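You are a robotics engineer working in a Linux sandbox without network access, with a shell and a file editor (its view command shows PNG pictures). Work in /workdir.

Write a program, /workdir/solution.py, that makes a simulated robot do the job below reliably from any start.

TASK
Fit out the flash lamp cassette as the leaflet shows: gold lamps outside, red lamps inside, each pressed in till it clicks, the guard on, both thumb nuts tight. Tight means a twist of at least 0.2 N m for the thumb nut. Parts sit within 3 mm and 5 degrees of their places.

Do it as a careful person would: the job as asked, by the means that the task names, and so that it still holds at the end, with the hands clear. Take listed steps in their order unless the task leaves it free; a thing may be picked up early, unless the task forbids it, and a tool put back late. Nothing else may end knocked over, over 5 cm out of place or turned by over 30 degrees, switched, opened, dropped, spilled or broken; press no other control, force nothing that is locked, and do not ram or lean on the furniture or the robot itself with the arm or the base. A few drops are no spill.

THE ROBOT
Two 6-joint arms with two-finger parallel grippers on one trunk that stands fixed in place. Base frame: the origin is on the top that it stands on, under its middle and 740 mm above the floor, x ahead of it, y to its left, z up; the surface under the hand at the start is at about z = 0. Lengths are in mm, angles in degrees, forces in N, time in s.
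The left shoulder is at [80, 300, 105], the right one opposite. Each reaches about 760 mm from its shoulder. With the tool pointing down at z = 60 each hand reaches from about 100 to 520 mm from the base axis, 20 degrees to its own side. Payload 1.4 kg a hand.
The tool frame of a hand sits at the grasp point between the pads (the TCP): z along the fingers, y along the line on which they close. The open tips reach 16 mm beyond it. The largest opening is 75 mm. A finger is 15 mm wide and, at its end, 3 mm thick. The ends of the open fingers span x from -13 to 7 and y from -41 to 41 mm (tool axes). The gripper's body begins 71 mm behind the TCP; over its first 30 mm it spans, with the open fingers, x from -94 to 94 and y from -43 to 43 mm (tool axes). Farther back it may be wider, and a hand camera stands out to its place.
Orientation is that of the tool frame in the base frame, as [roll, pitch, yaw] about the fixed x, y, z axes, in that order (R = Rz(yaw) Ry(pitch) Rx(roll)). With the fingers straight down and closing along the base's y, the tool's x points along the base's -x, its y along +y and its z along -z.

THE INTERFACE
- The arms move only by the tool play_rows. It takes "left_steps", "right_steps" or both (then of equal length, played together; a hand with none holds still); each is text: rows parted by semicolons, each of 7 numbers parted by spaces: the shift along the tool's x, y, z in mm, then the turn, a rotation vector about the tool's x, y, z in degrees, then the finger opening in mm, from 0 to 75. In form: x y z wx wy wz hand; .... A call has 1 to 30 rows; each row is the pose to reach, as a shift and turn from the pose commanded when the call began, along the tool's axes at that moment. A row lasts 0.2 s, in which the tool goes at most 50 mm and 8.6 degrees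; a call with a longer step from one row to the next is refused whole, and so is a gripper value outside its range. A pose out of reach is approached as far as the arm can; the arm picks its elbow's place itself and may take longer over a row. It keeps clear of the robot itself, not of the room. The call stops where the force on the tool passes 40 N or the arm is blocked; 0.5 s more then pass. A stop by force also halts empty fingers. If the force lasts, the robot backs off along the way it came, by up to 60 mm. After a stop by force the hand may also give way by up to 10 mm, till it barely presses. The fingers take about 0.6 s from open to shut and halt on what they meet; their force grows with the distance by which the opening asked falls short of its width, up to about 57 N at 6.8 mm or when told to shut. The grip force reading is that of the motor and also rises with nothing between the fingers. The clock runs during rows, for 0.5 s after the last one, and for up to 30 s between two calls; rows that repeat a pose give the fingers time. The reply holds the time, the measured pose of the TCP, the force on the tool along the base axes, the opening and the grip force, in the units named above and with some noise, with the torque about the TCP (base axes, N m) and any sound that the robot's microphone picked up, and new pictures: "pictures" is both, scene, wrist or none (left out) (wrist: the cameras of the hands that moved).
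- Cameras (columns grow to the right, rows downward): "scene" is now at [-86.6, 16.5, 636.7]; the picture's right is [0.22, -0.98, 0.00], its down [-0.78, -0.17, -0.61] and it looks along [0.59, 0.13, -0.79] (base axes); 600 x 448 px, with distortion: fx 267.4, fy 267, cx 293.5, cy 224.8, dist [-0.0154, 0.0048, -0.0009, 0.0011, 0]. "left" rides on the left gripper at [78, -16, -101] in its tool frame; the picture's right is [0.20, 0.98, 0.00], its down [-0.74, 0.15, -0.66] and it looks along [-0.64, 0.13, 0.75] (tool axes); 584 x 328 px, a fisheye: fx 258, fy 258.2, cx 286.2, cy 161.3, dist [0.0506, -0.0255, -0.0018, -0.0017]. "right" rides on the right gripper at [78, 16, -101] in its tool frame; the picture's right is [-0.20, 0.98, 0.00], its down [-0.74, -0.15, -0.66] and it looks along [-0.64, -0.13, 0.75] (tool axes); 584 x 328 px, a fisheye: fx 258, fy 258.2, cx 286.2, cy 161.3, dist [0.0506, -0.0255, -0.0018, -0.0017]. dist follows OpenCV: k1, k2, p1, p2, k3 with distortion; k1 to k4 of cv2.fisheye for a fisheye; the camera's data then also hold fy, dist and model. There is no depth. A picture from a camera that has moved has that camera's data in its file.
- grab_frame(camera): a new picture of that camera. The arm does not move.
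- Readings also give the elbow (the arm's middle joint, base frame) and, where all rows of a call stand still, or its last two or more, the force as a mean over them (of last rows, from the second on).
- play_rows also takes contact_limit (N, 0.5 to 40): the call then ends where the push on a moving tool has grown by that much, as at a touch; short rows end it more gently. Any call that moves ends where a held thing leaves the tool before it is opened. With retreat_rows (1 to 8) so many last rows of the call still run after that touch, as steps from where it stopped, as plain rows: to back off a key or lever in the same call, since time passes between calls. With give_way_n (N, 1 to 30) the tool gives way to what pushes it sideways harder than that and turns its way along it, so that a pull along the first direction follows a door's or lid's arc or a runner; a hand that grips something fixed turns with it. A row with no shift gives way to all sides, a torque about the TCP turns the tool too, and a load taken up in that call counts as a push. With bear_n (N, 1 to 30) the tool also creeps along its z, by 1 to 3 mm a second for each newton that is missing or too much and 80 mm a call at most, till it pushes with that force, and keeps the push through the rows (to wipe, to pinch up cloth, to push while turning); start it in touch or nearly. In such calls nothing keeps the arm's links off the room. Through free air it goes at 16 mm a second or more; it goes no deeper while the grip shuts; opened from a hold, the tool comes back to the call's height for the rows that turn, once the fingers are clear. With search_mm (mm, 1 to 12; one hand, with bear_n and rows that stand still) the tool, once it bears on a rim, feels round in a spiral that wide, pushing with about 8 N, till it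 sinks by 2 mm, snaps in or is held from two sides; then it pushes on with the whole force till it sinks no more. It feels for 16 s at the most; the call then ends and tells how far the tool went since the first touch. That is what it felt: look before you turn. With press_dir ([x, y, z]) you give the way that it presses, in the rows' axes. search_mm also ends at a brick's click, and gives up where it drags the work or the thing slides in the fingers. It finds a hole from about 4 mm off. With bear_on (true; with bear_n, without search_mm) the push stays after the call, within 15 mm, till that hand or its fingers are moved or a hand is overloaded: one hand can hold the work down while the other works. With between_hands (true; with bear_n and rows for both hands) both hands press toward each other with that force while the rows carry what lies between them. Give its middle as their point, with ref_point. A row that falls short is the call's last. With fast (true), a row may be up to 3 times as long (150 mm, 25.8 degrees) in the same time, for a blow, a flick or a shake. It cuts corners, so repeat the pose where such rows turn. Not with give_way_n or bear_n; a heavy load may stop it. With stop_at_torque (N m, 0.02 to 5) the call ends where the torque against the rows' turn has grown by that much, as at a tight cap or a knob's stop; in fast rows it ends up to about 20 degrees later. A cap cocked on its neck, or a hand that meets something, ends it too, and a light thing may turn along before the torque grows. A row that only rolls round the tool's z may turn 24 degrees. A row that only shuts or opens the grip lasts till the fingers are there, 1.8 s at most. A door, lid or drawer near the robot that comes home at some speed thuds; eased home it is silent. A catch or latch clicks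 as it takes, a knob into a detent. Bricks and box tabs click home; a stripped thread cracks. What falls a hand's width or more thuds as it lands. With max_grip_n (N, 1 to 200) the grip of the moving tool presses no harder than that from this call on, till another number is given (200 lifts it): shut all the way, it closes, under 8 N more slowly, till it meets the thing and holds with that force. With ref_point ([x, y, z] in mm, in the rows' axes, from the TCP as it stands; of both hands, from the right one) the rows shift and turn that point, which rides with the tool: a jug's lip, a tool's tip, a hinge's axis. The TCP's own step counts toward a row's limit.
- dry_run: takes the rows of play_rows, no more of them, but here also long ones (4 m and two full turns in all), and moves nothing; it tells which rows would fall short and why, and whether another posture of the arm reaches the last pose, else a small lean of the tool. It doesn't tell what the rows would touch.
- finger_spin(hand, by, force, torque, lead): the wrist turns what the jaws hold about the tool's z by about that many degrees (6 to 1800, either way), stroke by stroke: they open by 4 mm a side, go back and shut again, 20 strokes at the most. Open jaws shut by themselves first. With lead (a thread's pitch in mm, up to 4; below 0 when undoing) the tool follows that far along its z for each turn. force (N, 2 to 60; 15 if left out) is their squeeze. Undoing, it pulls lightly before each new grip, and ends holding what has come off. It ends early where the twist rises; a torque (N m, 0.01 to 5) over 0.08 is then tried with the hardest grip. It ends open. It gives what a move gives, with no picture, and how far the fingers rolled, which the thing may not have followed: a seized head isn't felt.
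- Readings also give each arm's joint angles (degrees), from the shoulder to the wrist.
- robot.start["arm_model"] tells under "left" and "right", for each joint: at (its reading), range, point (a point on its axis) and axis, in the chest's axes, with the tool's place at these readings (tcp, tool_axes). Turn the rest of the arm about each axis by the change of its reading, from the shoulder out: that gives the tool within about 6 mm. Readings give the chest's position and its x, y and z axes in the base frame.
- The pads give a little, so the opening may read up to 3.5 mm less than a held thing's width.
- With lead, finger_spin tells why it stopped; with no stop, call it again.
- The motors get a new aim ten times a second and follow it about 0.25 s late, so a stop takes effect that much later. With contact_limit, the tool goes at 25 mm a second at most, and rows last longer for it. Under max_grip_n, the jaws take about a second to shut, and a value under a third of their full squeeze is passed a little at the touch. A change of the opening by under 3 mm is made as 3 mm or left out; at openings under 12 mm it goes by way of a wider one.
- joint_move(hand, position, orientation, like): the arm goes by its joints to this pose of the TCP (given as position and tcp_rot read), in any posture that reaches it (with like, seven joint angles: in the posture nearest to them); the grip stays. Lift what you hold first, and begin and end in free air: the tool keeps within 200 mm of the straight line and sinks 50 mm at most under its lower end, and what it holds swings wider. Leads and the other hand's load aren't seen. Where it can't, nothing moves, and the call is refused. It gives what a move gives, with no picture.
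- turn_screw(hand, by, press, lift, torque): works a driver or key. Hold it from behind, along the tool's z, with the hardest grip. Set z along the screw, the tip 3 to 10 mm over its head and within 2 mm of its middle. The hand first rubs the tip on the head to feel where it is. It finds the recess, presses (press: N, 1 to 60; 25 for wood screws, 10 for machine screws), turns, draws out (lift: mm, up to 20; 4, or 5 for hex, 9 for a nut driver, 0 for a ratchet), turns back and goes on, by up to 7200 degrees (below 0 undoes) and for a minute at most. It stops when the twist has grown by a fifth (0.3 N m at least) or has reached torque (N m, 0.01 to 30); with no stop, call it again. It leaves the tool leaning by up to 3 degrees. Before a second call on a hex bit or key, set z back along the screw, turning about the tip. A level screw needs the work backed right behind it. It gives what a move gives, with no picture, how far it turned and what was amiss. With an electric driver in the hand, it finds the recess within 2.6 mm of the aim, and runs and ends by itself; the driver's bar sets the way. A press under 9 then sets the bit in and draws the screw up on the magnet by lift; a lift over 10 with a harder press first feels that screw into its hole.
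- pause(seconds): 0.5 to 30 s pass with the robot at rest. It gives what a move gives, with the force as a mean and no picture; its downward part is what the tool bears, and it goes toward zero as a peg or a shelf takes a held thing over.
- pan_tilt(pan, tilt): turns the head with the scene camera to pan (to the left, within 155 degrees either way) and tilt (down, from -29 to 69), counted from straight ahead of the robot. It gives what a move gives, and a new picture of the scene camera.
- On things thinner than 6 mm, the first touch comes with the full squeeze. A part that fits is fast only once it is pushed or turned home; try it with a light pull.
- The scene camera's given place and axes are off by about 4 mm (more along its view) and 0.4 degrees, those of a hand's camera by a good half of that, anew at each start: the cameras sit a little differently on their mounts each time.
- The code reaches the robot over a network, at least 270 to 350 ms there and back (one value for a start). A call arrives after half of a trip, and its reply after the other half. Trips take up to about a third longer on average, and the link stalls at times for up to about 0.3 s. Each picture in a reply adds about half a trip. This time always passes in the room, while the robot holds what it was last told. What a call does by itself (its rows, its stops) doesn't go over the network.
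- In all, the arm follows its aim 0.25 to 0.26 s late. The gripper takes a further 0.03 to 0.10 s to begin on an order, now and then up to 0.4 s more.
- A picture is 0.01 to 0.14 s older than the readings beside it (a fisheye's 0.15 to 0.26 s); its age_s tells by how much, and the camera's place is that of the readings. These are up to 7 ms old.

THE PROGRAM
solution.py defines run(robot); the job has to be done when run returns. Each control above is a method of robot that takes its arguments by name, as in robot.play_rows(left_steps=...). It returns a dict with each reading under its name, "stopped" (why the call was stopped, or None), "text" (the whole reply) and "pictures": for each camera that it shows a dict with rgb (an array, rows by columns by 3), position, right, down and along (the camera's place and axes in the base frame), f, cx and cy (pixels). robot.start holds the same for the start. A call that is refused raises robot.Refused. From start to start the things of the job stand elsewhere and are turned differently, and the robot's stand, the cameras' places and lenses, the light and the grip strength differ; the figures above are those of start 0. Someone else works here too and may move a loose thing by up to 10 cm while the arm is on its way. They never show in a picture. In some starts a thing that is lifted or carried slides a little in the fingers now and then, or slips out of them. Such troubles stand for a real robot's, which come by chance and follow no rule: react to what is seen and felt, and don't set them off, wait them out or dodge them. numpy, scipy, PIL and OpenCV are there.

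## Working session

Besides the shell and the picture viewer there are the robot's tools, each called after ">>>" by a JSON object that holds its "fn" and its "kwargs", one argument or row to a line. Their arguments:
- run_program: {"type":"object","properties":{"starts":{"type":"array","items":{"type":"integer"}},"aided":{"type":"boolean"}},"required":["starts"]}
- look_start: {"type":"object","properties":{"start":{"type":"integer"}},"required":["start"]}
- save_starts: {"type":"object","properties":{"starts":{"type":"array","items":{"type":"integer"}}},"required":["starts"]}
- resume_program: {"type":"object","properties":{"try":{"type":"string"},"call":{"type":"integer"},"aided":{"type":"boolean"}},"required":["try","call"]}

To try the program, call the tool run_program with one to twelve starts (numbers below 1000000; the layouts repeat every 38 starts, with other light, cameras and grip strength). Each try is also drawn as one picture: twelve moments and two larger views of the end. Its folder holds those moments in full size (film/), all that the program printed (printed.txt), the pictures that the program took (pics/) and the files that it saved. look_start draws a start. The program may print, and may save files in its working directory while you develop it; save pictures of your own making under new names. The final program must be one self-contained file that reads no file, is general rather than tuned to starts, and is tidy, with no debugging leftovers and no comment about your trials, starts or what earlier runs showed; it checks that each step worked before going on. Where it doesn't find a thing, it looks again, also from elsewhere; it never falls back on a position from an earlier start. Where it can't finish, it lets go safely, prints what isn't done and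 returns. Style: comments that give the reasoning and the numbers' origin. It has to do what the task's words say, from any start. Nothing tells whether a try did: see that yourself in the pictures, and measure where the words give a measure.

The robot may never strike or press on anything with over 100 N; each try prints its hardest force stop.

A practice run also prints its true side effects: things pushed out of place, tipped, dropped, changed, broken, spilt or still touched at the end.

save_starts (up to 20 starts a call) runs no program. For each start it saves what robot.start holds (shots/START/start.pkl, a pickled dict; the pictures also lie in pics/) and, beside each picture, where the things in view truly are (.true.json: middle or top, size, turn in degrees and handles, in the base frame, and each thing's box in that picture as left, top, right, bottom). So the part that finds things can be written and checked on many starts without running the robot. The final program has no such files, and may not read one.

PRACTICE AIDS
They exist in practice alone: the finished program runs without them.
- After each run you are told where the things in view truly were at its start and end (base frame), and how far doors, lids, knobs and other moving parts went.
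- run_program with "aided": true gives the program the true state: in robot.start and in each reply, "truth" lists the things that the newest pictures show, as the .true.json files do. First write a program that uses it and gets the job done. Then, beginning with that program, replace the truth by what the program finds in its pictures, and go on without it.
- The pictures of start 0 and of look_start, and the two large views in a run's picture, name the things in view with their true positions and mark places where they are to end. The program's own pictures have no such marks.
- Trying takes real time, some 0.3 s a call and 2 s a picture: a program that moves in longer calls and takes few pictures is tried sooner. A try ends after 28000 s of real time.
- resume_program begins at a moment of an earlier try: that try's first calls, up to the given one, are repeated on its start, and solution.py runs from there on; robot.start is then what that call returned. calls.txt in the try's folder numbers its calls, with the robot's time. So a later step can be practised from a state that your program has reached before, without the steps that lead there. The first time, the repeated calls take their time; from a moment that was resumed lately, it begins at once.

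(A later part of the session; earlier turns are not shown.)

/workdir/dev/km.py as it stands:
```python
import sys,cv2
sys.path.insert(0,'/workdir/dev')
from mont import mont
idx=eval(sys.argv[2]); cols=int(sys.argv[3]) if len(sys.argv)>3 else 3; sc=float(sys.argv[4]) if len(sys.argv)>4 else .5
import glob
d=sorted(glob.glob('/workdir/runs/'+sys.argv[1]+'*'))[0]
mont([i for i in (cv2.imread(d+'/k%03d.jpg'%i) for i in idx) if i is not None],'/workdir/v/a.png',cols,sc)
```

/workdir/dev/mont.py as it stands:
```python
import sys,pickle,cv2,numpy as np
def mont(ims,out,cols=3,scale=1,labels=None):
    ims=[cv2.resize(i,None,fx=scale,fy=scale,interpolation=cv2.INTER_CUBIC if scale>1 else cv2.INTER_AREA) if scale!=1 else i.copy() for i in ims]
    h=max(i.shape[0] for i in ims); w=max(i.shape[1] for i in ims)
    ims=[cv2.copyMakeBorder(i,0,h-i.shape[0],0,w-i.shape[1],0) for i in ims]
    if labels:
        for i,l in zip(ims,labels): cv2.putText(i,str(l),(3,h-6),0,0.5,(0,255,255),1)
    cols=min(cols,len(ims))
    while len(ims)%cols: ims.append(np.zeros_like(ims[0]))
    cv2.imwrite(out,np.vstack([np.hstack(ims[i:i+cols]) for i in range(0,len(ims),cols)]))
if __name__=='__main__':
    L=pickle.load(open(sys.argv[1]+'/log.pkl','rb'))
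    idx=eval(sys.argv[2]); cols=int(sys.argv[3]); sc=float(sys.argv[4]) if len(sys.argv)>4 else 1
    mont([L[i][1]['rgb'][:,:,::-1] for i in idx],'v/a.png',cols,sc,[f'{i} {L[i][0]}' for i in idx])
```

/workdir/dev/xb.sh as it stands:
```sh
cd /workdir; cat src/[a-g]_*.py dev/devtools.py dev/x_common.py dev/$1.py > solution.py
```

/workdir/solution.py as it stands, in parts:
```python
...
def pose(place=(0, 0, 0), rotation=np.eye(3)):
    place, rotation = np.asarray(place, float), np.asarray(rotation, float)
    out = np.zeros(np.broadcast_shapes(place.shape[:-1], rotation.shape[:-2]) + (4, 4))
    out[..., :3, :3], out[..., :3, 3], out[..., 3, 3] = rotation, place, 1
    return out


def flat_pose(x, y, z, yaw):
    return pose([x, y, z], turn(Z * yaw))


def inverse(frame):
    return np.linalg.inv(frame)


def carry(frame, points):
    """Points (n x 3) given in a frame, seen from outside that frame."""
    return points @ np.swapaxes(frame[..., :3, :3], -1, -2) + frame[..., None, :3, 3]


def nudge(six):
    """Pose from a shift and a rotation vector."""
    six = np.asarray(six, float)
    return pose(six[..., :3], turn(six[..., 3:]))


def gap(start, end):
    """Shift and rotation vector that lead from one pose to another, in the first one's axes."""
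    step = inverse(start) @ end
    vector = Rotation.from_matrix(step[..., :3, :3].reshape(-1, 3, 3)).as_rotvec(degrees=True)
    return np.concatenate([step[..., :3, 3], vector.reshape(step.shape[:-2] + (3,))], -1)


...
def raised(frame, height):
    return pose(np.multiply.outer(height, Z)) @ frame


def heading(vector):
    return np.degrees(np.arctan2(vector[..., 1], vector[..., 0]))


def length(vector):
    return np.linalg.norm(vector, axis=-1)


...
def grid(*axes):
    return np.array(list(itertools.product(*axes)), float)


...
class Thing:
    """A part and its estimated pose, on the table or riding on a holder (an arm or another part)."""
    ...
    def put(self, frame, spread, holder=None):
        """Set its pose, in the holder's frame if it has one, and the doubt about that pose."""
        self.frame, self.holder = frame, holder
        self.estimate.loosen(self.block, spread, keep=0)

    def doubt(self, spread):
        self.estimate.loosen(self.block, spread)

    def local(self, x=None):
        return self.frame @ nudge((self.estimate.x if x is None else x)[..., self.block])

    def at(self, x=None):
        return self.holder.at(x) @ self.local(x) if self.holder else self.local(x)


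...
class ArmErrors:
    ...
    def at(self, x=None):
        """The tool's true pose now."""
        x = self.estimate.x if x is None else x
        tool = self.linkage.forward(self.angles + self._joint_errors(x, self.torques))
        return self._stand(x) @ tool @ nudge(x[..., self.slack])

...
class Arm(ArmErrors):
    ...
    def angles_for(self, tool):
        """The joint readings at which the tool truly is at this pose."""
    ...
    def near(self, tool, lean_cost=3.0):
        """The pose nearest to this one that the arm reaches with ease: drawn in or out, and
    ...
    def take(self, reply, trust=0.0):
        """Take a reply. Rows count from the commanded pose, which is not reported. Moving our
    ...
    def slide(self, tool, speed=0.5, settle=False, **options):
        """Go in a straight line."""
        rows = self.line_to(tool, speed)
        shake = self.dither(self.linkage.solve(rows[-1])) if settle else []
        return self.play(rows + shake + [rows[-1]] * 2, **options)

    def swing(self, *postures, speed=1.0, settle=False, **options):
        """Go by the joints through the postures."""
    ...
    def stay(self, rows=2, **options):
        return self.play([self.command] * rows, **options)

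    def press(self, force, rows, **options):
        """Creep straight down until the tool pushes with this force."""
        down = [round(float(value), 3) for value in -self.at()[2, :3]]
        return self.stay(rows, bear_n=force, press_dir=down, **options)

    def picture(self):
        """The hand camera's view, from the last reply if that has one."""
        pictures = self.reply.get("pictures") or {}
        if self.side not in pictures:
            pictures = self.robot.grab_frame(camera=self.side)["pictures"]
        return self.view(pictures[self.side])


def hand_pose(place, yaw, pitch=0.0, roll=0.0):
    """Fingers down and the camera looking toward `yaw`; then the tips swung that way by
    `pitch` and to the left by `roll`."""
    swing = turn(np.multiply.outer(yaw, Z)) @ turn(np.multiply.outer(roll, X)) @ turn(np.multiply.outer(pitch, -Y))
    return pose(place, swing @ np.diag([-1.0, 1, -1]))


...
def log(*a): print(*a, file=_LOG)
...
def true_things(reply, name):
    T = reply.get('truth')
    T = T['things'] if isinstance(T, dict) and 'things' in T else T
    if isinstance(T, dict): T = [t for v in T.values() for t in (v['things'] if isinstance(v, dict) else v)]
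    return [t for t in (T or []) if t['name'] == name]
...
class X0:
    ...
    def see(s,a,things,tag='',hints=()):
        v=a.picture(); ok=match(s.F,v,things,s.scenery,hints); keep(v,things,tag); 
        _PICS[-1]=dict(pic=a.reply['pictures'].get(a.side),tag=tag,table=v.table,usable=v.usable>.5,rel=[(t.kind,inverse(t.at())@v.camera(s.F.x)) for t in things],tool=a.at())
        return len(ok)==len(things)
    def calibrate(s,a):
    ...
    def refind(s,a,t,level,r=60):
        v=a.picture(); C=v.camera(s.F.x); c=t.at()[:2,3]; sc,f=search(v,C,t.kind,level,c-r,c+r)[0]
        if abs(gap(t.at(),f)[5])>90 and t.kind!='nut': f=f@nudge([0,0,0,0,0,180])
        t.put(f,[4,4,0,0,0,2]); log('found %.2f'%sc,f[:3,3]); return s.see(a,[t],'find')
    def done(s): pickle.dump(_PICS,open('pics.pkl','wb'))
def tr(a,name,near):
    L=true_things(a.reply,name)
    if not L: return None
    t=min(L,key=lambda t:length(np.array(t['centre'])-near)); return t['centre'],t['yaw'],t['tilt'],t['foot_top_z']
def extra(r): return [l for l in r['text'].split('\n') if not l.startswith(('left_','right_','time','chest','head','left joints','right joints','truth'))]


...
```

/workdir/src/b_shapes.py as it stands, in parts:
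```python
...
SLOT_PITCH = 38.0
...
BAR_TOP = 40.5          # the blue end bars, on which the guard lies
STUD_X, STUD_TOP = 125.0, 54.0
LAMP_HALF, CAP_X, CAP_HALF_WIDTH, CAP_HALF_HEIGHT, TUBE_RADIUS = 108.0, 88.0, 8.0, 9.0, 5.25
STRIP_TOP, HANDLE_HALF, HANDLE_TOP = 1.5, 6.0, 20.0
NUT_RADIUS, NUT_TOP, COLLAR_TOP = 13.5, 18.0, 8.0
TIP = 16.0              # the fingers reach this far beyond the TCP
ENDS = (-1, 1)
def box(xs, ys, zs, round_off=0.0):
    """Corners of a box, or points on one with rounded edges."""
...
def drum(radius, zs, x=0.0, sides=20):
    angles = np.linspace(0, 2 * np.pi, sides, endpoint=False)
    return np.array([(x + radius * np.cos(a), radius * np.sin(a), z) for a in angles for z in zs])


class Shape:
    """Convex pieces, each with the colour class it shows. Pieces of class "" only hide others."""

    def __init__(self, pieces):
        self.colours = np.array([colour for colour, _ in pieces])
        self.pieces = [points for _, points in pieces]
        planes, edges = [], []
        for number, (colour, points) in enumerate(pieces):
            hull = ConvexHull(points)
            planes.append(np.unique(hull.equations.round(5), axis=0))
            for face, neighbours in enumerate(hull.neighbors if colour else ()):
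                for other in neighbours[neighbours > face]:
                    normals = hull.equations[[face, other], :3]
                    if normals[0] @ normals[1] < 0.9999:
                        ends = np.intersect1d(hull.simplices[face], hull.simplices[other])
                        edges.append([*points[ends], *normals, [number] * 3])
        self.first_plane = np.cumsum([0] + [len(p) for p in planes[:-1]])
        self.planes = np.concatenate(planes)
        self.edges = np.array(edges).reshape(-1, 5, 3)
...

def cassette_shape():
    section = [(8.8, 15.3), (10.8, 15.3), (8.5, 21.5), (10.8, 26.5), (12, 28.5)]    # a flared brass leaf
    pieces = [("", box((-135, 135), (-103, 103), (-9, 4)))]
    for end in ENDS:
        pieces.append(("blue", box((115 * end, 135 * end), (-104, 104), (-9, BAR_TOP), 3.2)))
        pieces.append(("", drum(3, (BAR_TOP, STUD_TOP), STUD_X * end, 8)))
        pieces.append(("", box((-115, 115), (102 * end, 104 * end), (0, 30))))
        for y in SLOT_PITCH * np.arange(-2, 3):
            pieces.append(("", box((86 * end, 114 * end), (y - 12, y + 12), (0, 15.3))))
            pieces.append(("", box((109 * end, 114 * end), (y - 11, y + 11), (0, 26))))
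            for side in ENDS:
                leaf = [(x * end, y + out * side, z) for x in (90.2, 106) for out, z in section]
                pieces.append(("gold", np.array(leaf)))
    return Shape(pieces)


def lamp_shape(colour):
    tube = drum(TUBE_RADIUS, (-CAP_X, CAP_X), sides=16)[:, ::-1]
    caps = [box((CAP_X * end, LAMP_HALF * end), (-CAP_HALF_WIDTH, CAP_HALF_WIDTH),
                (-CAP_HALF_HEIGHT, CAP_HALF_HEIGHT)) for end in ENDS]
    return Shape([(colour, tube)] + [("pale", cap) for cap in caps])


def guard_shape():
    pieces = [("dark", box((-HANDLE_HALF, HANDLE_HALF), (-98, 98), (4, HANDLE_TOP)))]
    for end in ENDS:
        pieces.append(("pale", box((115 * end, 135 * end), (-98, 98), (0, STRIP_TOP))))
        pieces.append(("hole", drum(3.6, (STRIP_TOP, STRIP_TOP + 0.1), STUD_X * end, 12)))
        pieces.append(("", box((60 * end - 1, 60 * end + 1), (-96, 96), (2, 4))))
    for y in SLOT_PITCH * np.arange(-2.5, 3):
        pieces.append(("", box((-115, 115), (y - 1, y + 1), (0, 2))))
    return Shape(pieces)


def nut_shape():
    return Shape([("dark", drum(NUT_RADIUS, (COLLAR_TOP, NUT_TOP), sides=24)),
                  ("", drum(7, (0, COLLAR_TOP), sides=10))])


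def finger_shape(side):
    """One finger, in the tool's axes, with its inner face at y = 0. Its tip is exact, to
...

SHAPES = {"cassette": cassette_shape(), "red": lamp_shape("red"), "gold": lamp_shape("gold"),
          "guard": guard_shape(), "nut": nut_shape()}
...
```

```bash
cd /workdir && python3 - <<'E'
import re
p='src/b_shapes.py'; s=open(p).read()
s=s.replace('''    """Convex pieces, each with the colour class it shows. Pieces of class "" only hide others."""

    def __init__(self, pieces):
        self.colours = np.array([colour for colour, _ in pieces])
        self.pieces = [points for _, points in pieces]
        planes, edges = [], []
        for number, (colour, points) in enumerate(pieces):
            hull = ConvexHull(points)
            planes.append(np.unique(hull.equations.round(5), axis=0))
            for face, neighbours in enumerate(hull.neighbors if colour else ()):''','''    """Convex pieces as (colour class, points). The outlines of the sharp ones are sought in
    the pictures; the rough ones only hide other pieces or lie behind them."""

    def __init__(self, sharp, rough=()):
        self.colours = np.array([colour for colour, _ in (*sharp, *rough)])
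        self.pieces = [points for _, points in (*sharp, *rough)]
        planes, edges = [], []
        for number, points in enumerate(self.pieces):
            hull = ConvexHull(points)
            planes.append(np.unique(hull.equations.round(5), axis=0))
            for face, neighbours in enumerate(hull.neighbors if number < len(sharp) else ()):''')
a=s.index('def cassette_shape'); b=s.index('SHAPES =')
s=s[:a]+'''def cassette_shape():
    section = [(8.8, 15.3), (10.8, 15.3), (8.5, 21.5), (10.8, 26.5), (12, 28.5)]    # a flared brass leaf
    sharp, rough = [], [box((-135, 135), (-103, 103), (-9, 4))]
    for end in ENDS:
        sharp.append(("blue", box((115 * end, 135 * end), (-104, 104), (-9, BAR_TOP), 3.2)))
        rough.append(drum(3, (BAR_TOP, STUD_TOP), STUD_X * end, 8))
        rough.append(box((-115, 115), (102 * end, 104 * end), (0, 30)))
        for y in SLOT_PITCH * np.arange(-2, 3):
            rough.append(box((86 * end, 114 * end), (y - 12, y + 12), (0, 15.3)))
            rough.append(box((109 * end, 114 * end), (y - 11, y + 11), (0, 26)))
            for side in ENDS:
                leaf = [(x * end, y + out * side, z) for x in (90.2, 106) for out, z in section]
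                sharp.append(("gold", np.array(leaf)))
    return Shape(sharp, [("pale", points) for points in rough])


def lamp_shape(colour):
    tube = drum(TUBE_RADIUS, (-CAP_X, CAP_X), sides=16)[:, ::-1]
    caps = [box((CAP_X * end, LAMP_HALF * end), (-CAP_HALF_WIDTH, CAP_HALF_WIDTH),
                (-CAP_HALF_HEIGHT, CAP_HALF_HEIGHT)) for end in ENDS]
    return Shape([(colour, tube)] + [("pale", cap) for cap in caps])


def guard_shape():
    sharp = [("dark", box((-HANDLE_HALF, HANDLE_HALF), (-98, 98), (4, HANDLE_TOP)))]
    wires = [box((-115, 115), (y - 1, y + 1), (0, 2)) for y in SLOT_PITCH * np.arange(-2.5, 3)]
    for end in ENDS:
        sharp.append(("pale", box((115 * end, 135 * end), (-98, 98), (0, STRIP_TOP))))
        sharp.append(("hole", drum(3.6, (STRIP_TOP, STRIP_TOP + 0.1), STUD_X * end, 12)))
        wires.append(box((60 * end - 1, 60 * end + 1), (-96, 96), (2, 4)))
    return Shape(sharp, [("pale", points) for points in wires])


def nut_shape():
    return Shape([("dark", drum(NUT_RADIUS, (COLLAR_TOP, NUT_TOP), sides=24))],
                 [("gold", drum(7, (0, COLLAR_TOP), sides=10))])


def finger_shape(side):
    """One finger, in the tool's axes, with its inner face at y = 0. Its tip is exact, to
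    find the camera's place by; the rest, and the gripper's body, only mask the picture."""
    def slab(*levels):
        return np.concatenate([grid((back, front), (inner * side, outer * side), [z])
                               for z, back, front, inner, outer in levels])
    return Shape([("dark", slab((15.5, -4.5, 6, 0, 2.75), (-8.5, -25.75, 5.5, 0, 7.5)))],
                 [("dark", slab((-8.5, -26, 6, 0, 8), (-30, -46, 6, 0, 17))),
                  ("dark", slab((-30, -46, 6, 0, 17), (-50, -62, 7, 0, 29), (-75, -94, 7, 0, 30))),
                  ("dark", slab((-69, -94, 8, -60, 30), (-110, -94, 8, -60, 30)))])


'''+s[b:]
open(p,'w').write(s)
E
cat > dev/x2.py <<'E'


def run(robot):
    s=X0(robot); a=s.arms['left']; F=s.F; cas=s.cas
    s.calibrate(a)
    def true_pose(name,k=0):
        t=sorted(true_things(robot.start,name),key=lambda t:t['centre'])[k]; return flat_pose(*t['centre'][:2],0,t['yaw'])
    guard=Thing(F,'guard'); guard.put(true_pose('lamp guard'),[8,8,0,0,0,3]); s.scenery.append(guard)
    out=lambda T: 1 if (T[:3,1]@(T[:3,3]-a.linkage.foot))>0 else -1
    if out(guard.at())<0: guard.put(guard.at()@nudge([0,0,0,0,0,180]),[8,8,0,0,0,3])
    flip=nudge([0,0,0,0,0,180*(out(cas.at())<0)])
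    seat=lambda: cas.at()@pose([0,0,BAR_TOP])@flip
    G=hand_pose([0,0,0],90,8); G=raised(G,5-carry(G,grid((-5,6),[0],[TIP]))[:,2].min())
    a.swing(a.angles_for(a.near(raised(guard.at()@G,130)@nudge([30,0,0,0,0,0]))),look=True,settle=True,opening=75); s.refind(a,guard,0,110)
    for _ in range(3):
        a.slide(raised(guard.at()@G,35),look=True,settle=True,opening=40)
        if s.see(a,[guard],'hover'): break
        a.slide(a.near(raised(a.at(),100)@nudge([30,0,0,0,0,0])),look=True,opening=75); s.refind(a,guard,0,110)
    a.slide(guard.at()@G,look=True,settle=True); s.see(a,[guard],'down'); log('miss',gap(guard.at()@G,a.at()))
    a.stay(5,opening=0,look=True)
    guard.put(inverse(a.at())@guard.at(),[2,1,1,1,2,2],a); s.see(a,[guard],'gripped'); log('in hand',gap(inverse(G),guard.local()))
    a.slide(a.near(raised(a.at(),80)),look=True); guard.doubt([.3,1,.5,2,1,.5]); s.see(a,[guard],'lifted'); log('in hand',gap(inverse(G),guard.local()),tr(a,'lamp guard',guard.at()[:3,3]),guard.at()[:3,3])
    a.swing(a.angles_for(a.near(raised(seat(),50)@inverse(guard.local()))),look=True,settle=True)
    for h in (28,22,22):
        guard.doubt([.1,.3,.2,.5,.3,.2]); s.see(a,[cas,guard],'over'); log('in hand',gap(inverse(G),guard.local()),'to seat',gap(seat(),guard.at()),tr(a,'lamp guard',guard.at()[:3,3]))
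        a.slide(raised(seat(),h)@inverse(guard.local()),look=True,settle=True)
    for force in (0,2,2,4):
        if force: a.press(force,10,look=True); log(extra(a.reply))
        guard.doubt([.3,.5,.5,2,1,.3]); cas.doubt([.3,.3,0,0,0,.1]); s.see(a,[cas,guard],'press%d'%force); log('in hand',gap(inverse(G),guard.local()),'to seat',gap(seat(),guard.at()),tr(a,'lamp guard',guard.at()[:3,3]),tr(a,'lamp cassette',cas.at()[:3,3]))
    if gap(seat(),guard.at())[2]>2:
        a.press(6,5,look=True,search_mm=4); log(extra(a.reply)); s.see(a,[cas,guard],'search'); log('to seat',gap(seat(),guard.at()),tr(a,'lamp guard',guard.at()[:3,3]))
    a.press(1,10)
    a.stay(4,opening=36,look=True); guard.put(inverse(cas.at())@seat(),[.5,.5,.3,.1,.1,.3],cas)
    a.slide(a.near(raised(a.at(),70)),look=True); s.see(a,[cas,guard],'after'); log('to seat',gap(seat(),guard.at()),tr(a,'lamp guard',guard.at()[:3,3]))
    # nut
    nut=Thing(F,'nut'); nut.put(true_pose('thumb nut',1),[8,8,0,0,0,0]); s.scenery.append(nut)
    def over(p,z,dy=0): return hand_pose([p[0],p[1],z],heading(p-a.linkage.foot)+dy)
    a.swing(a.angles_for(over(nut.at()[:3,3],110)),look=True,settle=True,opening=75); s.refind(a,nut,0,110)
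    for _ in range(3):
        a.slide(over(nut.at()[:3,3],48),look=True,settle=True,opening=50)
        if s.see(a,[nut],'hover'): break
        a.slide(a.near(raised(a.at(),100)),look=True,opening=75); s.refind(a,nut,0,110)
    a.slide(over(nut.at()[:3,3],20),look=True,settle=True); s.see(a,[nut],'down'); log('miss',gap(over(nut.at()[:3,3],20),a.at()))
    a.stay(5,opening=0,look=True)
    h=inverse(a.at())@nut.at(); h[1,3]=0; nut.put(h,[1,1,1,1,1,0],a); s.see(a,[nut],'gripped'); log('in hand',nut.local()[:3,3])
    a.slide(raised(a.at(),75),look=True); nut.doubt([.5,.5,.5,.5,.5,0]); s.see(a,[nut],'lifted'); log('in hand',nut.local()[:3,3],tr(a,'thumb nut',nut.at()[:3,3]),nut.at()[:3,3])
    end=min(ENDS,key=lambda e:length((cas.at()@pose([125*e,0,0]))[:3,3]-a.linkage.foot))
    stud=lambda: (cas.at()@pose([STUD_X*end,0,STUD_TOP]))[:3,3]
    def goal(h):
        T=over(stud(),0,-30); return pose(stud()+Z*h-(T@nut.local())[:3,3])@T
    a.swing(a.angles_for(goal(25)),look=True,settle=True)
    for h in (12,6,6):
        s.see(a,[cas,guard,nut],'over'); log('in hand',nut.local()[:3,3],'to stud',nut.at()[:3,3]-stud(),tr(a,'thumb nut',nut.at()[:3,3]))
        a.slide(goal(h),look=True,settle=True)
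    for force in (0,2,5):
        if force: a.press(force,8,look=True); log(extra(a.reply))
        s.see(a,[cas,guard,nut],'press%d'%force); log('in hand',nut.local()[:3,3],'to stud',nut.at()[:3,3]-stud(),tr(a,'thumb nut',nut.at()[:3,3]))
    a.press(1,10)
    for k in range(6):
        r=robot.finger_spin(hand='left',by=360 if k<2 else 1800,torque=0.25,lead=1.0); a.take(r); log(r['time'],extra(r),{k:v for k,v in r.items() if not k.startswith(('left_','right_','chest','text','truth','pictures'))},r['left_torque'])
        a.opening=a.width
        a.stay(2,look=True); s.see(a,[cas,guard],'spun'); log(tr(a,'thumb nut',stud()),tr(a,'lamp cassette',stud()))
        if k>=2 and r['stopped']: break
    a.slide(raised(a.at(),60),look=True); s.see(a,[cas,guard],'end')
    s.done()
E
bash dev/xb.sh x2
python3 -c "
import ast;ast.parse(open('solution.py').read())"
```

```text
(no output)
```

>>> {"fn": "run_program", "kwargs": {
  "starts": [2],
  "aided": true
}}

```text
start 2: the program ran to its end; ended at 565 s after 44 calls; force stops 0; side effects: none; picture: runs/012_start2/film.png
truly, at the start (base frame, mm): lamp cassette middle [421.0, 67.0, 27.0], turned -90.0 degrees; lamp guard middle [300.0, 484.0, 10.0], turned -74.0 degrees; quartz lamp middle [337.0, -203.0, 9.0], turned -89.0 degrees; quartz lamp middle [189.0, -125.0, 9.0], turned 91.0 degrees; quartz lamp middle [391.0, -221.0, 9.0], turned -87.0 degrees; quartz lamp middle [558.0, -302.0, 9.0], turned 112.0 degrees; quartz lamp middle [472.0, -220.0, 9.0], turned 94.0 degrees; thumb nut middle [253.0, 172.0, 9.0], turned 168.0 degrees; thumb nut middle [307.0, 264.0, 9.0], turned -12.0 degrees; leaflet middle [703.0, 189.0, 133.0], turned -92.0 degrees; terminal block middle [718.0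, -450.0, 12.0], turned 91.0 degrees; parts bin middle [719.0, -460.0, 38.0], turned -86.0 degrees
truly, at the end (base frame, mm): lamp cassette middle [421.0, 67.0, 27.0], turned -90.0 degrees; lamp guard middle [423.0, 67.0, 50.0], turned -90.0 degrees; quartz lamp middle [337.0, -203.0, 9.0], turned -89.0 degrees; quartz lamp middle [189.0, -125.0, 9.0], turned 91.0 degrees; quartz lamp middle [391.0, -221.0, 9.0], turned -87.0 degrees; quartz lamp middle [558.0, -302.0, 9.0], turned 112.0 degrees; quartz lamp middle [472.0, -220.0, 9.0], turned 94.0 degrees; thumb nut middle [253.0, 172.0, 9.0], turned 168.0 degrees; thumb nut middle [423.0, 191.0, 59.0], turned -68.0 degrees; leaflet middle [703.0, 189.0, 133.0], turned -92.0 degrees; terminal block middle [718.0, -450.0, 12.0], turned 91.0 degrees; parts bin middle [719.0, -460.0, 38.0], turned -86.0 degrees
```

```bash
cd /workdir; cat runs/012_start2/log.txt | cut -c1-420
```

```text
  [   4.2] l 16 [336.1 125.5 199.3] F [-1.3  0.6 -0.9] w 75.1 g 0   
  pic 000 lock cass 0.89/274
  [   9.3] l 17 [378.   98.6 150.5] F [-0.9  0.3  0.6] w 75.1 g 0   
  pic 001 cal cass 0.94/214
  [  15.1] l 24 [378.1  96.9 130.3] F [0.3 0.3 0.5] w 75.1 g 0   
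  pic 002 cal cass 0.90/358
offsets [-0.7  1.1 -1.2  4.5  1.4 -3. ] stand [ 8.3 -0.7 -1.1  0.4 -0.2  0. ] mount [ 0.1  1.3  1.4 -0.   0.   0.3]
  [  20.4] l 21 [270.2 475.3 146.4] F [-0.8 -1.  -0.7] w 75.1 g 0   
found 0.75 [295. 500.   0.]
  pic 003 find guar 0.95/310
  [  24.5] l 15 [292.2 497.4  56.4] F [-0.4  0.3  0.5] w 40.0 g 0   
  pic 004 hover guar 0.89/417
  [  28.1] l 13 [293.  496.6  22. ] F [-0.9 -0.7 -0.7] w 40.0 g 0   
  pic 005 down guar 0.79/446
miss [-0.2  0.5 -0.5  0.1  0.2  0.1]
  [  30.3] l  5 [292.8 496.7  22.2] F [0.2 0.2 0.3] w 13.7 g 54   
  pic 006 gripped guar 0.95/367
in hand [ 0.2 -0.4 -0.3 -0.2  0.2  0.2]
  [  32.8] l  7 [291.2 495.3  95.5] F [-1.3 -1.2 -4.9] w 13.7 g 54   
  pic 007 lifted guar 0.98/368
in hand [ 0.2 -0.7 -0.3 -0.2  0.2  0.3] ([298.0, 483.0, 83.0], -74.0, 1, [70.0, 95.0]) [290.2 494.6  73.6]
  [  38.4] l 23 [424.4  74.5 105.9] F [-0.5  0.2 -1.4] w 13.7 g 54   
  pic 008 over cass 0.91/346 guar 0.79/367
in hand [ 0.2 -0.6 -0.4 -0.1  0.2  0.2] to seat [-1.4  0.9 44.4 -0.1  1.5  0. ] ([422.0, 67.0, 91.0], -90.0, 2, [78.0, 105.0])
  [  41.9] l 12 [423.1  76.   88.6] F [ 3.  -0.5 -1.9] w 13.7 g 54   
  pic 009 over cass 0.79/336 guar 0.88/365
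in hand [ 0.3 -0.6 -0.3 -0.2  0.3  0.2] to seat [-1.  -0.  26.2 -0.4  0.7 -0.1] ([421.0, 67.0, 73.0], -90.0, 1, [61.0, 85.0])
  [  45.4] l 12 [422.3  75.9  83. ] F [ 0.9  0.5 -2. ] w 13.7 g 54   
  pic 010 over cass 0.77/306 guar 0.87/362
in hand [ 0.3 -0.6 -0.3 -0.1  0.3  0.1] to seat [-0.9 -0.3 20.7  0.   0.4  0.2] ([421.0, 68.0, 68.0], -90.0, 0, [57.0, 79.0])
  [  49.0] l 12 [422.2  76.2  85.2] F [-0.1  1.4 -3. ] w 13.7 g 54   
  pic 011 press0 cass 0.84/303 guar 0.88/363
in hand [ 0.4 -0.7 -0.3 -0.2  0.3  0.1] to seat [-1.  -0.4 22.8 -0.3  0.2 -0.1] ([421.0, 68.0, 70.0], -90.0, 0, [59.0, 80.0]) ([421.0, 67.0, 27.0], -90.0, 0, [0.0, 54.0])
  [  52.1] l 10 [422.9  73.8  64.7] F [ 2.2 -1.1  0.5] w 13.7 g 54 {'bear_n': 2}  
[]
  pic 012 press2 cass 0.90/302 guar 0.90/349
in hand [ 0.3 -0.7 -0.3 -0.1  0.3  0.1] to seat [ 1.1  0.6  2.7 -0.2  0.1 -0.1] ([422.0, 66.0, 50.0], -90.0, 0, [40.0, 60.0]) ([421.0, 67.0, 27.0], -90.0, 0, [0.0, 54.0])
  [  55.2] l 10 [423.2  74.6  65.2] F [ 3.9 -2.3  2.4] w 13.7 g 54 {'bear_n': 2}  
[]
  pic 013 press2 cass 0.91/303 guar 0.89/352
in hand [ 0.3 -0.8 -0.3 -0.   0.3  0.1] to seat [ 0.9  0.5  2.8 -0.1  0.1 -0.1] ([422.0, 66.0, 50.0], -90.0, 0, [40.0, 60.0]) ([421.0, 67.0, 27.0], -90.0, 0, [0.0, 54.0])
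  [  58.3] l 10 [422.7  74.3  64.8] F [ 2.8 -1.3  3.2] w 13.7 g 54 {'bear_n': 4}  
[]
  pic 014 press4 cass 0.87/308 guar 0.89/350
in hand [ 0.3 -0.8 -0.3 -0.4  0.5  0. ] to seat [ 0.9  0.4  2.6 -0.1  0.2 -0. ] ([422.0, 66.0, 50.0], -90.0, 0, [40.0, 60.0]) ([421.0, 67.0, 27.0], -90.0, 0, [0.0, 54.0])
  [  75.8] l  5 [421.6  73.9  63.1] F [-0.2  0.7  5.9] w 13.7 g 54 {'bear_n': 6, 'search_mm': 4}  
['the left tool went since the first touch: [-0.1, -0.1, -0.7]']
  pic 015 search cass 0.84/316 guar 0.34/336
to seat [ 1.3  1.4  1.7  2.8 -0.5  0. ] ([422.0, 66.0, 50.0], -90.0, 0, [40.0, 60.0])
  [  78.9] l 10 [423.   74.7  64.7] F [-4.2  2.4  2.2] w 13.7 g 54 {'bear_n': 1}  
  [  80.7] l  4 [422.2  73.3  59.8] F [-2.1  1.4  0.9] w 35.5 g 0   
  [  83.1] l  7 [421.5  72.9 122.6] F [-5.   3.1 -2.4] w 35.5 g 0   
  pic 016 after cass 0.92/225 guar 0.90/362
to seat [ 0.2  0.3  0.9  0.   0.  -0.2] ([422.0, 66.0, 50.0], -90.0, 0, [40.0, 60.0])
  [  87.6] l 17 [307.  263.7 108.1] F [1.3 0.  0.8] w 74.7 g 0   
found 1.00 [302. 271.   0.]
  pic 017 find nut 1.00/36
  [  91.4] l 14 [303.3 270.3  47.3] F [ 0.4 -0.4 -0.3] w 49.6 g 0   
  pic 018 hover nut 1.00/48
  [  95.0] l 13 [304.4 270.7  19.5] F [ 0.5  0.7 -1. ] w 49.6 g 0   
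  pic 019 down nut 0.54/56
miss [ 1.8  0.5 -1.4  0.2  0.2 -0.2]
  [  97.2] l  5 [303.9 271.6  21.4] F [-0.3  0.2  0.1] w 25.5 g 54   
  pic 020 gripped nut 0.83/29
in hand [-2.5  0.6 22.4]
  [  99.6] l  7 [303.3 272.   94.8] F [ 0.5  0.1 -1.6] w 25.5 g 54   
  pic 021 lifted nut 1.00/29
in hand [-2.6  0.8 22.7] ([306.0, 265.0, 82.0], -12.0, 0, [73.0, 92.0]) [305.8 272.4  72.1]
  [ 103.8] l 16 [416.9 197.  103.3] F [-0.3  0.  -1.7] w 25.5 g 53   
  pic 022 over cass 0.70/217 guar 0.88/247 nut 0.97/31
in hand [-2.8  0.9 23.1] to stud [ 0.9 -1.9 28.7] ([419.0, 190.0, 96.0], -55.0, 3, [86.0, 106.0])
  [ 107.3] l 12 [415.2 198.6  89.9] F [-0.7 -0.1 -1.5] w 25.5 g 53   
  pic 023 over cass 0.67/200 guar 0.79/248 nut 0.90/31
in hand [-2.9  0.9 23.3] to stud [ 0.3  0.7 13.2] ([418.0, 192.0, 80.0], -55.0, 3, [70.0, 90.0])
  [ 111.1] l 12 [415.7 198.2  83.4] F [ 0.6 -0.4 -0.5] w 25.5 g 53   
  pic 024 over cass 0.65/215 guar 0.73/247 nut 0.79/29
in hand [-2.9  0.9 23.4] to stud [0.6 0.2 6.4] ([418.0, 191.0, 73.0], -55.0, 2, [63.0, 83.0])
  [ 114.6] l 12 [414.4 197.9  82.8] F [-0.5 -0.5  0.2] w 25.5 g 53   
  pic 025 press0 cass 0.66/215 guar 0.74/244 nut 0.76/29
in hand [-2.8  0.9 23.4] to stud [-0.5 -0.1  5.8] ([417.0, 191.0, 72.0], -55.0, 2, [62.0, 82.0])
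  [ 117.3] l  8 [415.4 196.7  73.5] F [ 1.9 -0.7  2.9] w 25.5 g 53 {'bear_n': 2}  
[]
  pic 026 press2 cass 0.62/224 guar 0.74/214 nut 0.55/29
in hand [-2.8  0.9 23.3] to stud [ 0.6 -0.4 -3.5] ([418.0, 191.0, 63.0], -55.0, 2, [54.0, 73.0])
  [ 120.0] l  8 [415.6 197.3  73.5] F [ 4.  -1.1  7.1] w 25.5 g 53 {'bear_n': 5}  
[]
  pic 027 press5 cass 0.61/223 guar 0.73/213 nut 0.55/29
in hand [-2.7  0.9 23.3] to stud [ 0.6 -0.2 -3.4] ([419.0, 191.0, 63.0], -55.0, 2, [54.0, 73.0])
  [ 123.1] l 10 [415.5 197.7  74.1] F [ 2.2 -1.   4.1] w 25.5 g 53 {'bear_n': 1}  
182.8 ['fingers rolled: 62.0', 'strokes: 3'] {'stopped': None, 'time': 182.8, 'head pan, tilt': [14.7, 57.4], 'fingers rolled': 62.0, 'strokes': 3} [0.03, 0.06, 0.07]
  [ 184.0] l  2 [407.8 196.2  60. ] F [-2.8  0.8  0.2] w 74.4 g 0   
  pic 028 spun cass 0.30/241 guar 0.69/252
([421.0, 192.0, 59.0], -87.0, 0, [50.0, 68.0]) ([421.0, 67.0, 27.0], -90.0, 0, [0.0, 54.0])
258.2 ['fingers rolled: 3.0', 'strokes: 3'] {'stopped': None, 'time': 258.2, 'head pan, tilt': [14.7, 57.4], 'fingers rolled': 3.0, 'strokes': 3} [0.07, 0.05, 0.03]
  [ 259.4] l  2 [406.8 197.7  61.1] F [-1.2  0.6  0.8] w 74.7 g 0   
  pic 029 spun cass 0.31/256 guar 0.72/251
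([422.0, 192.0, 59.0], -63.0, 0, [50.0, 68.0]) ([421.0, 67.0, 27.0], -90.0, 0, [0.0, 54.0])
338.4 ['fingers rolled: 3.0', 'strokes: 3'] {'stopped': None, 'time': 338.4, 'head pan, tilt': [14.7, 57.4], 'fingers rolled': 3.0, 'strokes': 3} [0.03, 0.08, 0.09]
  [ 339.6] l  2 [406.6 196.7  61. ] F [-0.3  0.2  1.1] w 74.7 g 0   
  pic 030 spun cass 0.44/253 guar 0.73/252
([422.0, 192.0, 59.0], -62.0, 0, [50.0, 68.0]) ([421.0, 67.0, 27.0], -90.0, 0, [0.0, 54.0])
413.1 ['fingers rolled: 3.0', 'strokes: 3'] {'stopped': None, 'time': 413.1, 'head pan, tilt': [14.7, 57.4], 'fingers rolled': 3.0, 'strokes': 3} [0.04, 0.04, 0.06]
  [ 414.4] l  2 [406.5 196.8  61.2] F [-0.4  0.3  0.6] w 74.7 g 0   
  pic 031 spun cass 0.38/255 guar 0.72/247
([422.0, 191.0, 59.0], -65.0, 0, [50.0, 68.0]) ([421.0, 67.0, 27.0], -90.0, 0, [0.0, 54.0])
486.0 ['fingers rolled: 3.0', 'strokes: 3'] {'stopped': None, 'time': 486.0, 'head pan, tilt': [14.7, 57.4], 'fingers rolled': 3.0, 'strokes': 3} [0.06, 0.03, 0.04]
  [ 487.2] l  2 [406.9 196.   62. ] F [-1.5  0.4  0.8] w 74.7 g 0   
  pic 032 spun cass 0.52/268 guar 0.71/248
([422.0, 191.0, 59.0], -66.0, 0, [50.0, 68.0]) ([421.0, 67.0, 27.0], -90.0, 0, [0.0, 54.0])
560.8 ['fingers rolled: 3.0', 'strokes: 3'] {'stopped': None, 'time': 560.8, 'head pan, tilt': [14.7, 57.4], 'fingers rolled': 3.0, 'strokes': 3} [0.0, 0.02, 0.1]
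  [ 562.0] l  2 [406.9 195.9  62.6] F [-0.1 -0.4  0.6] w 74.7 g 0   
  pic 033 spun cass 0.53/264 guar 0.69/248
([423.0, 191.0, 59.0], -68.0, 0, [50.0, 68.0]) ([421.0, 67.0, 27.0], -90.0, 0, [0.0, 54.0])
  [ 564.3] l  6 [410.5 194.  119.3] F [ 1.  -0.4 -1. ] w 74.7 g 0   
  pic 034 end cass 0.59/211 guar 0.87/224
```

```bash
cd /workdir && tail -18 runs/012_start2/calls.txt | cut -c1-300; python3 dev/km.py 012 "[4,8,11,14,19,23,25,27,28,34]" 2 0.7
```

```text
27 111.1 s play_rows
28 114.6 s play_rows
29 117.3 s play_rows
30 120.0 s play_rows
31 123.1 s play_rows
32 182.8 s finger_spin
33 184.0 s play_rows
34 258.2 s finger_spin
35 259.4 s play_rows
36 338.4 s finger_spin
37 339.6 s play_rows
38 413.1 s finger_spin
39 414.4 s play_rows
40 486.0 s finger_spin
41 487.2 s play_rows
42 560.8 s finger_spin
43 562.0 s play_rows
44 564.3 s play_rows
```

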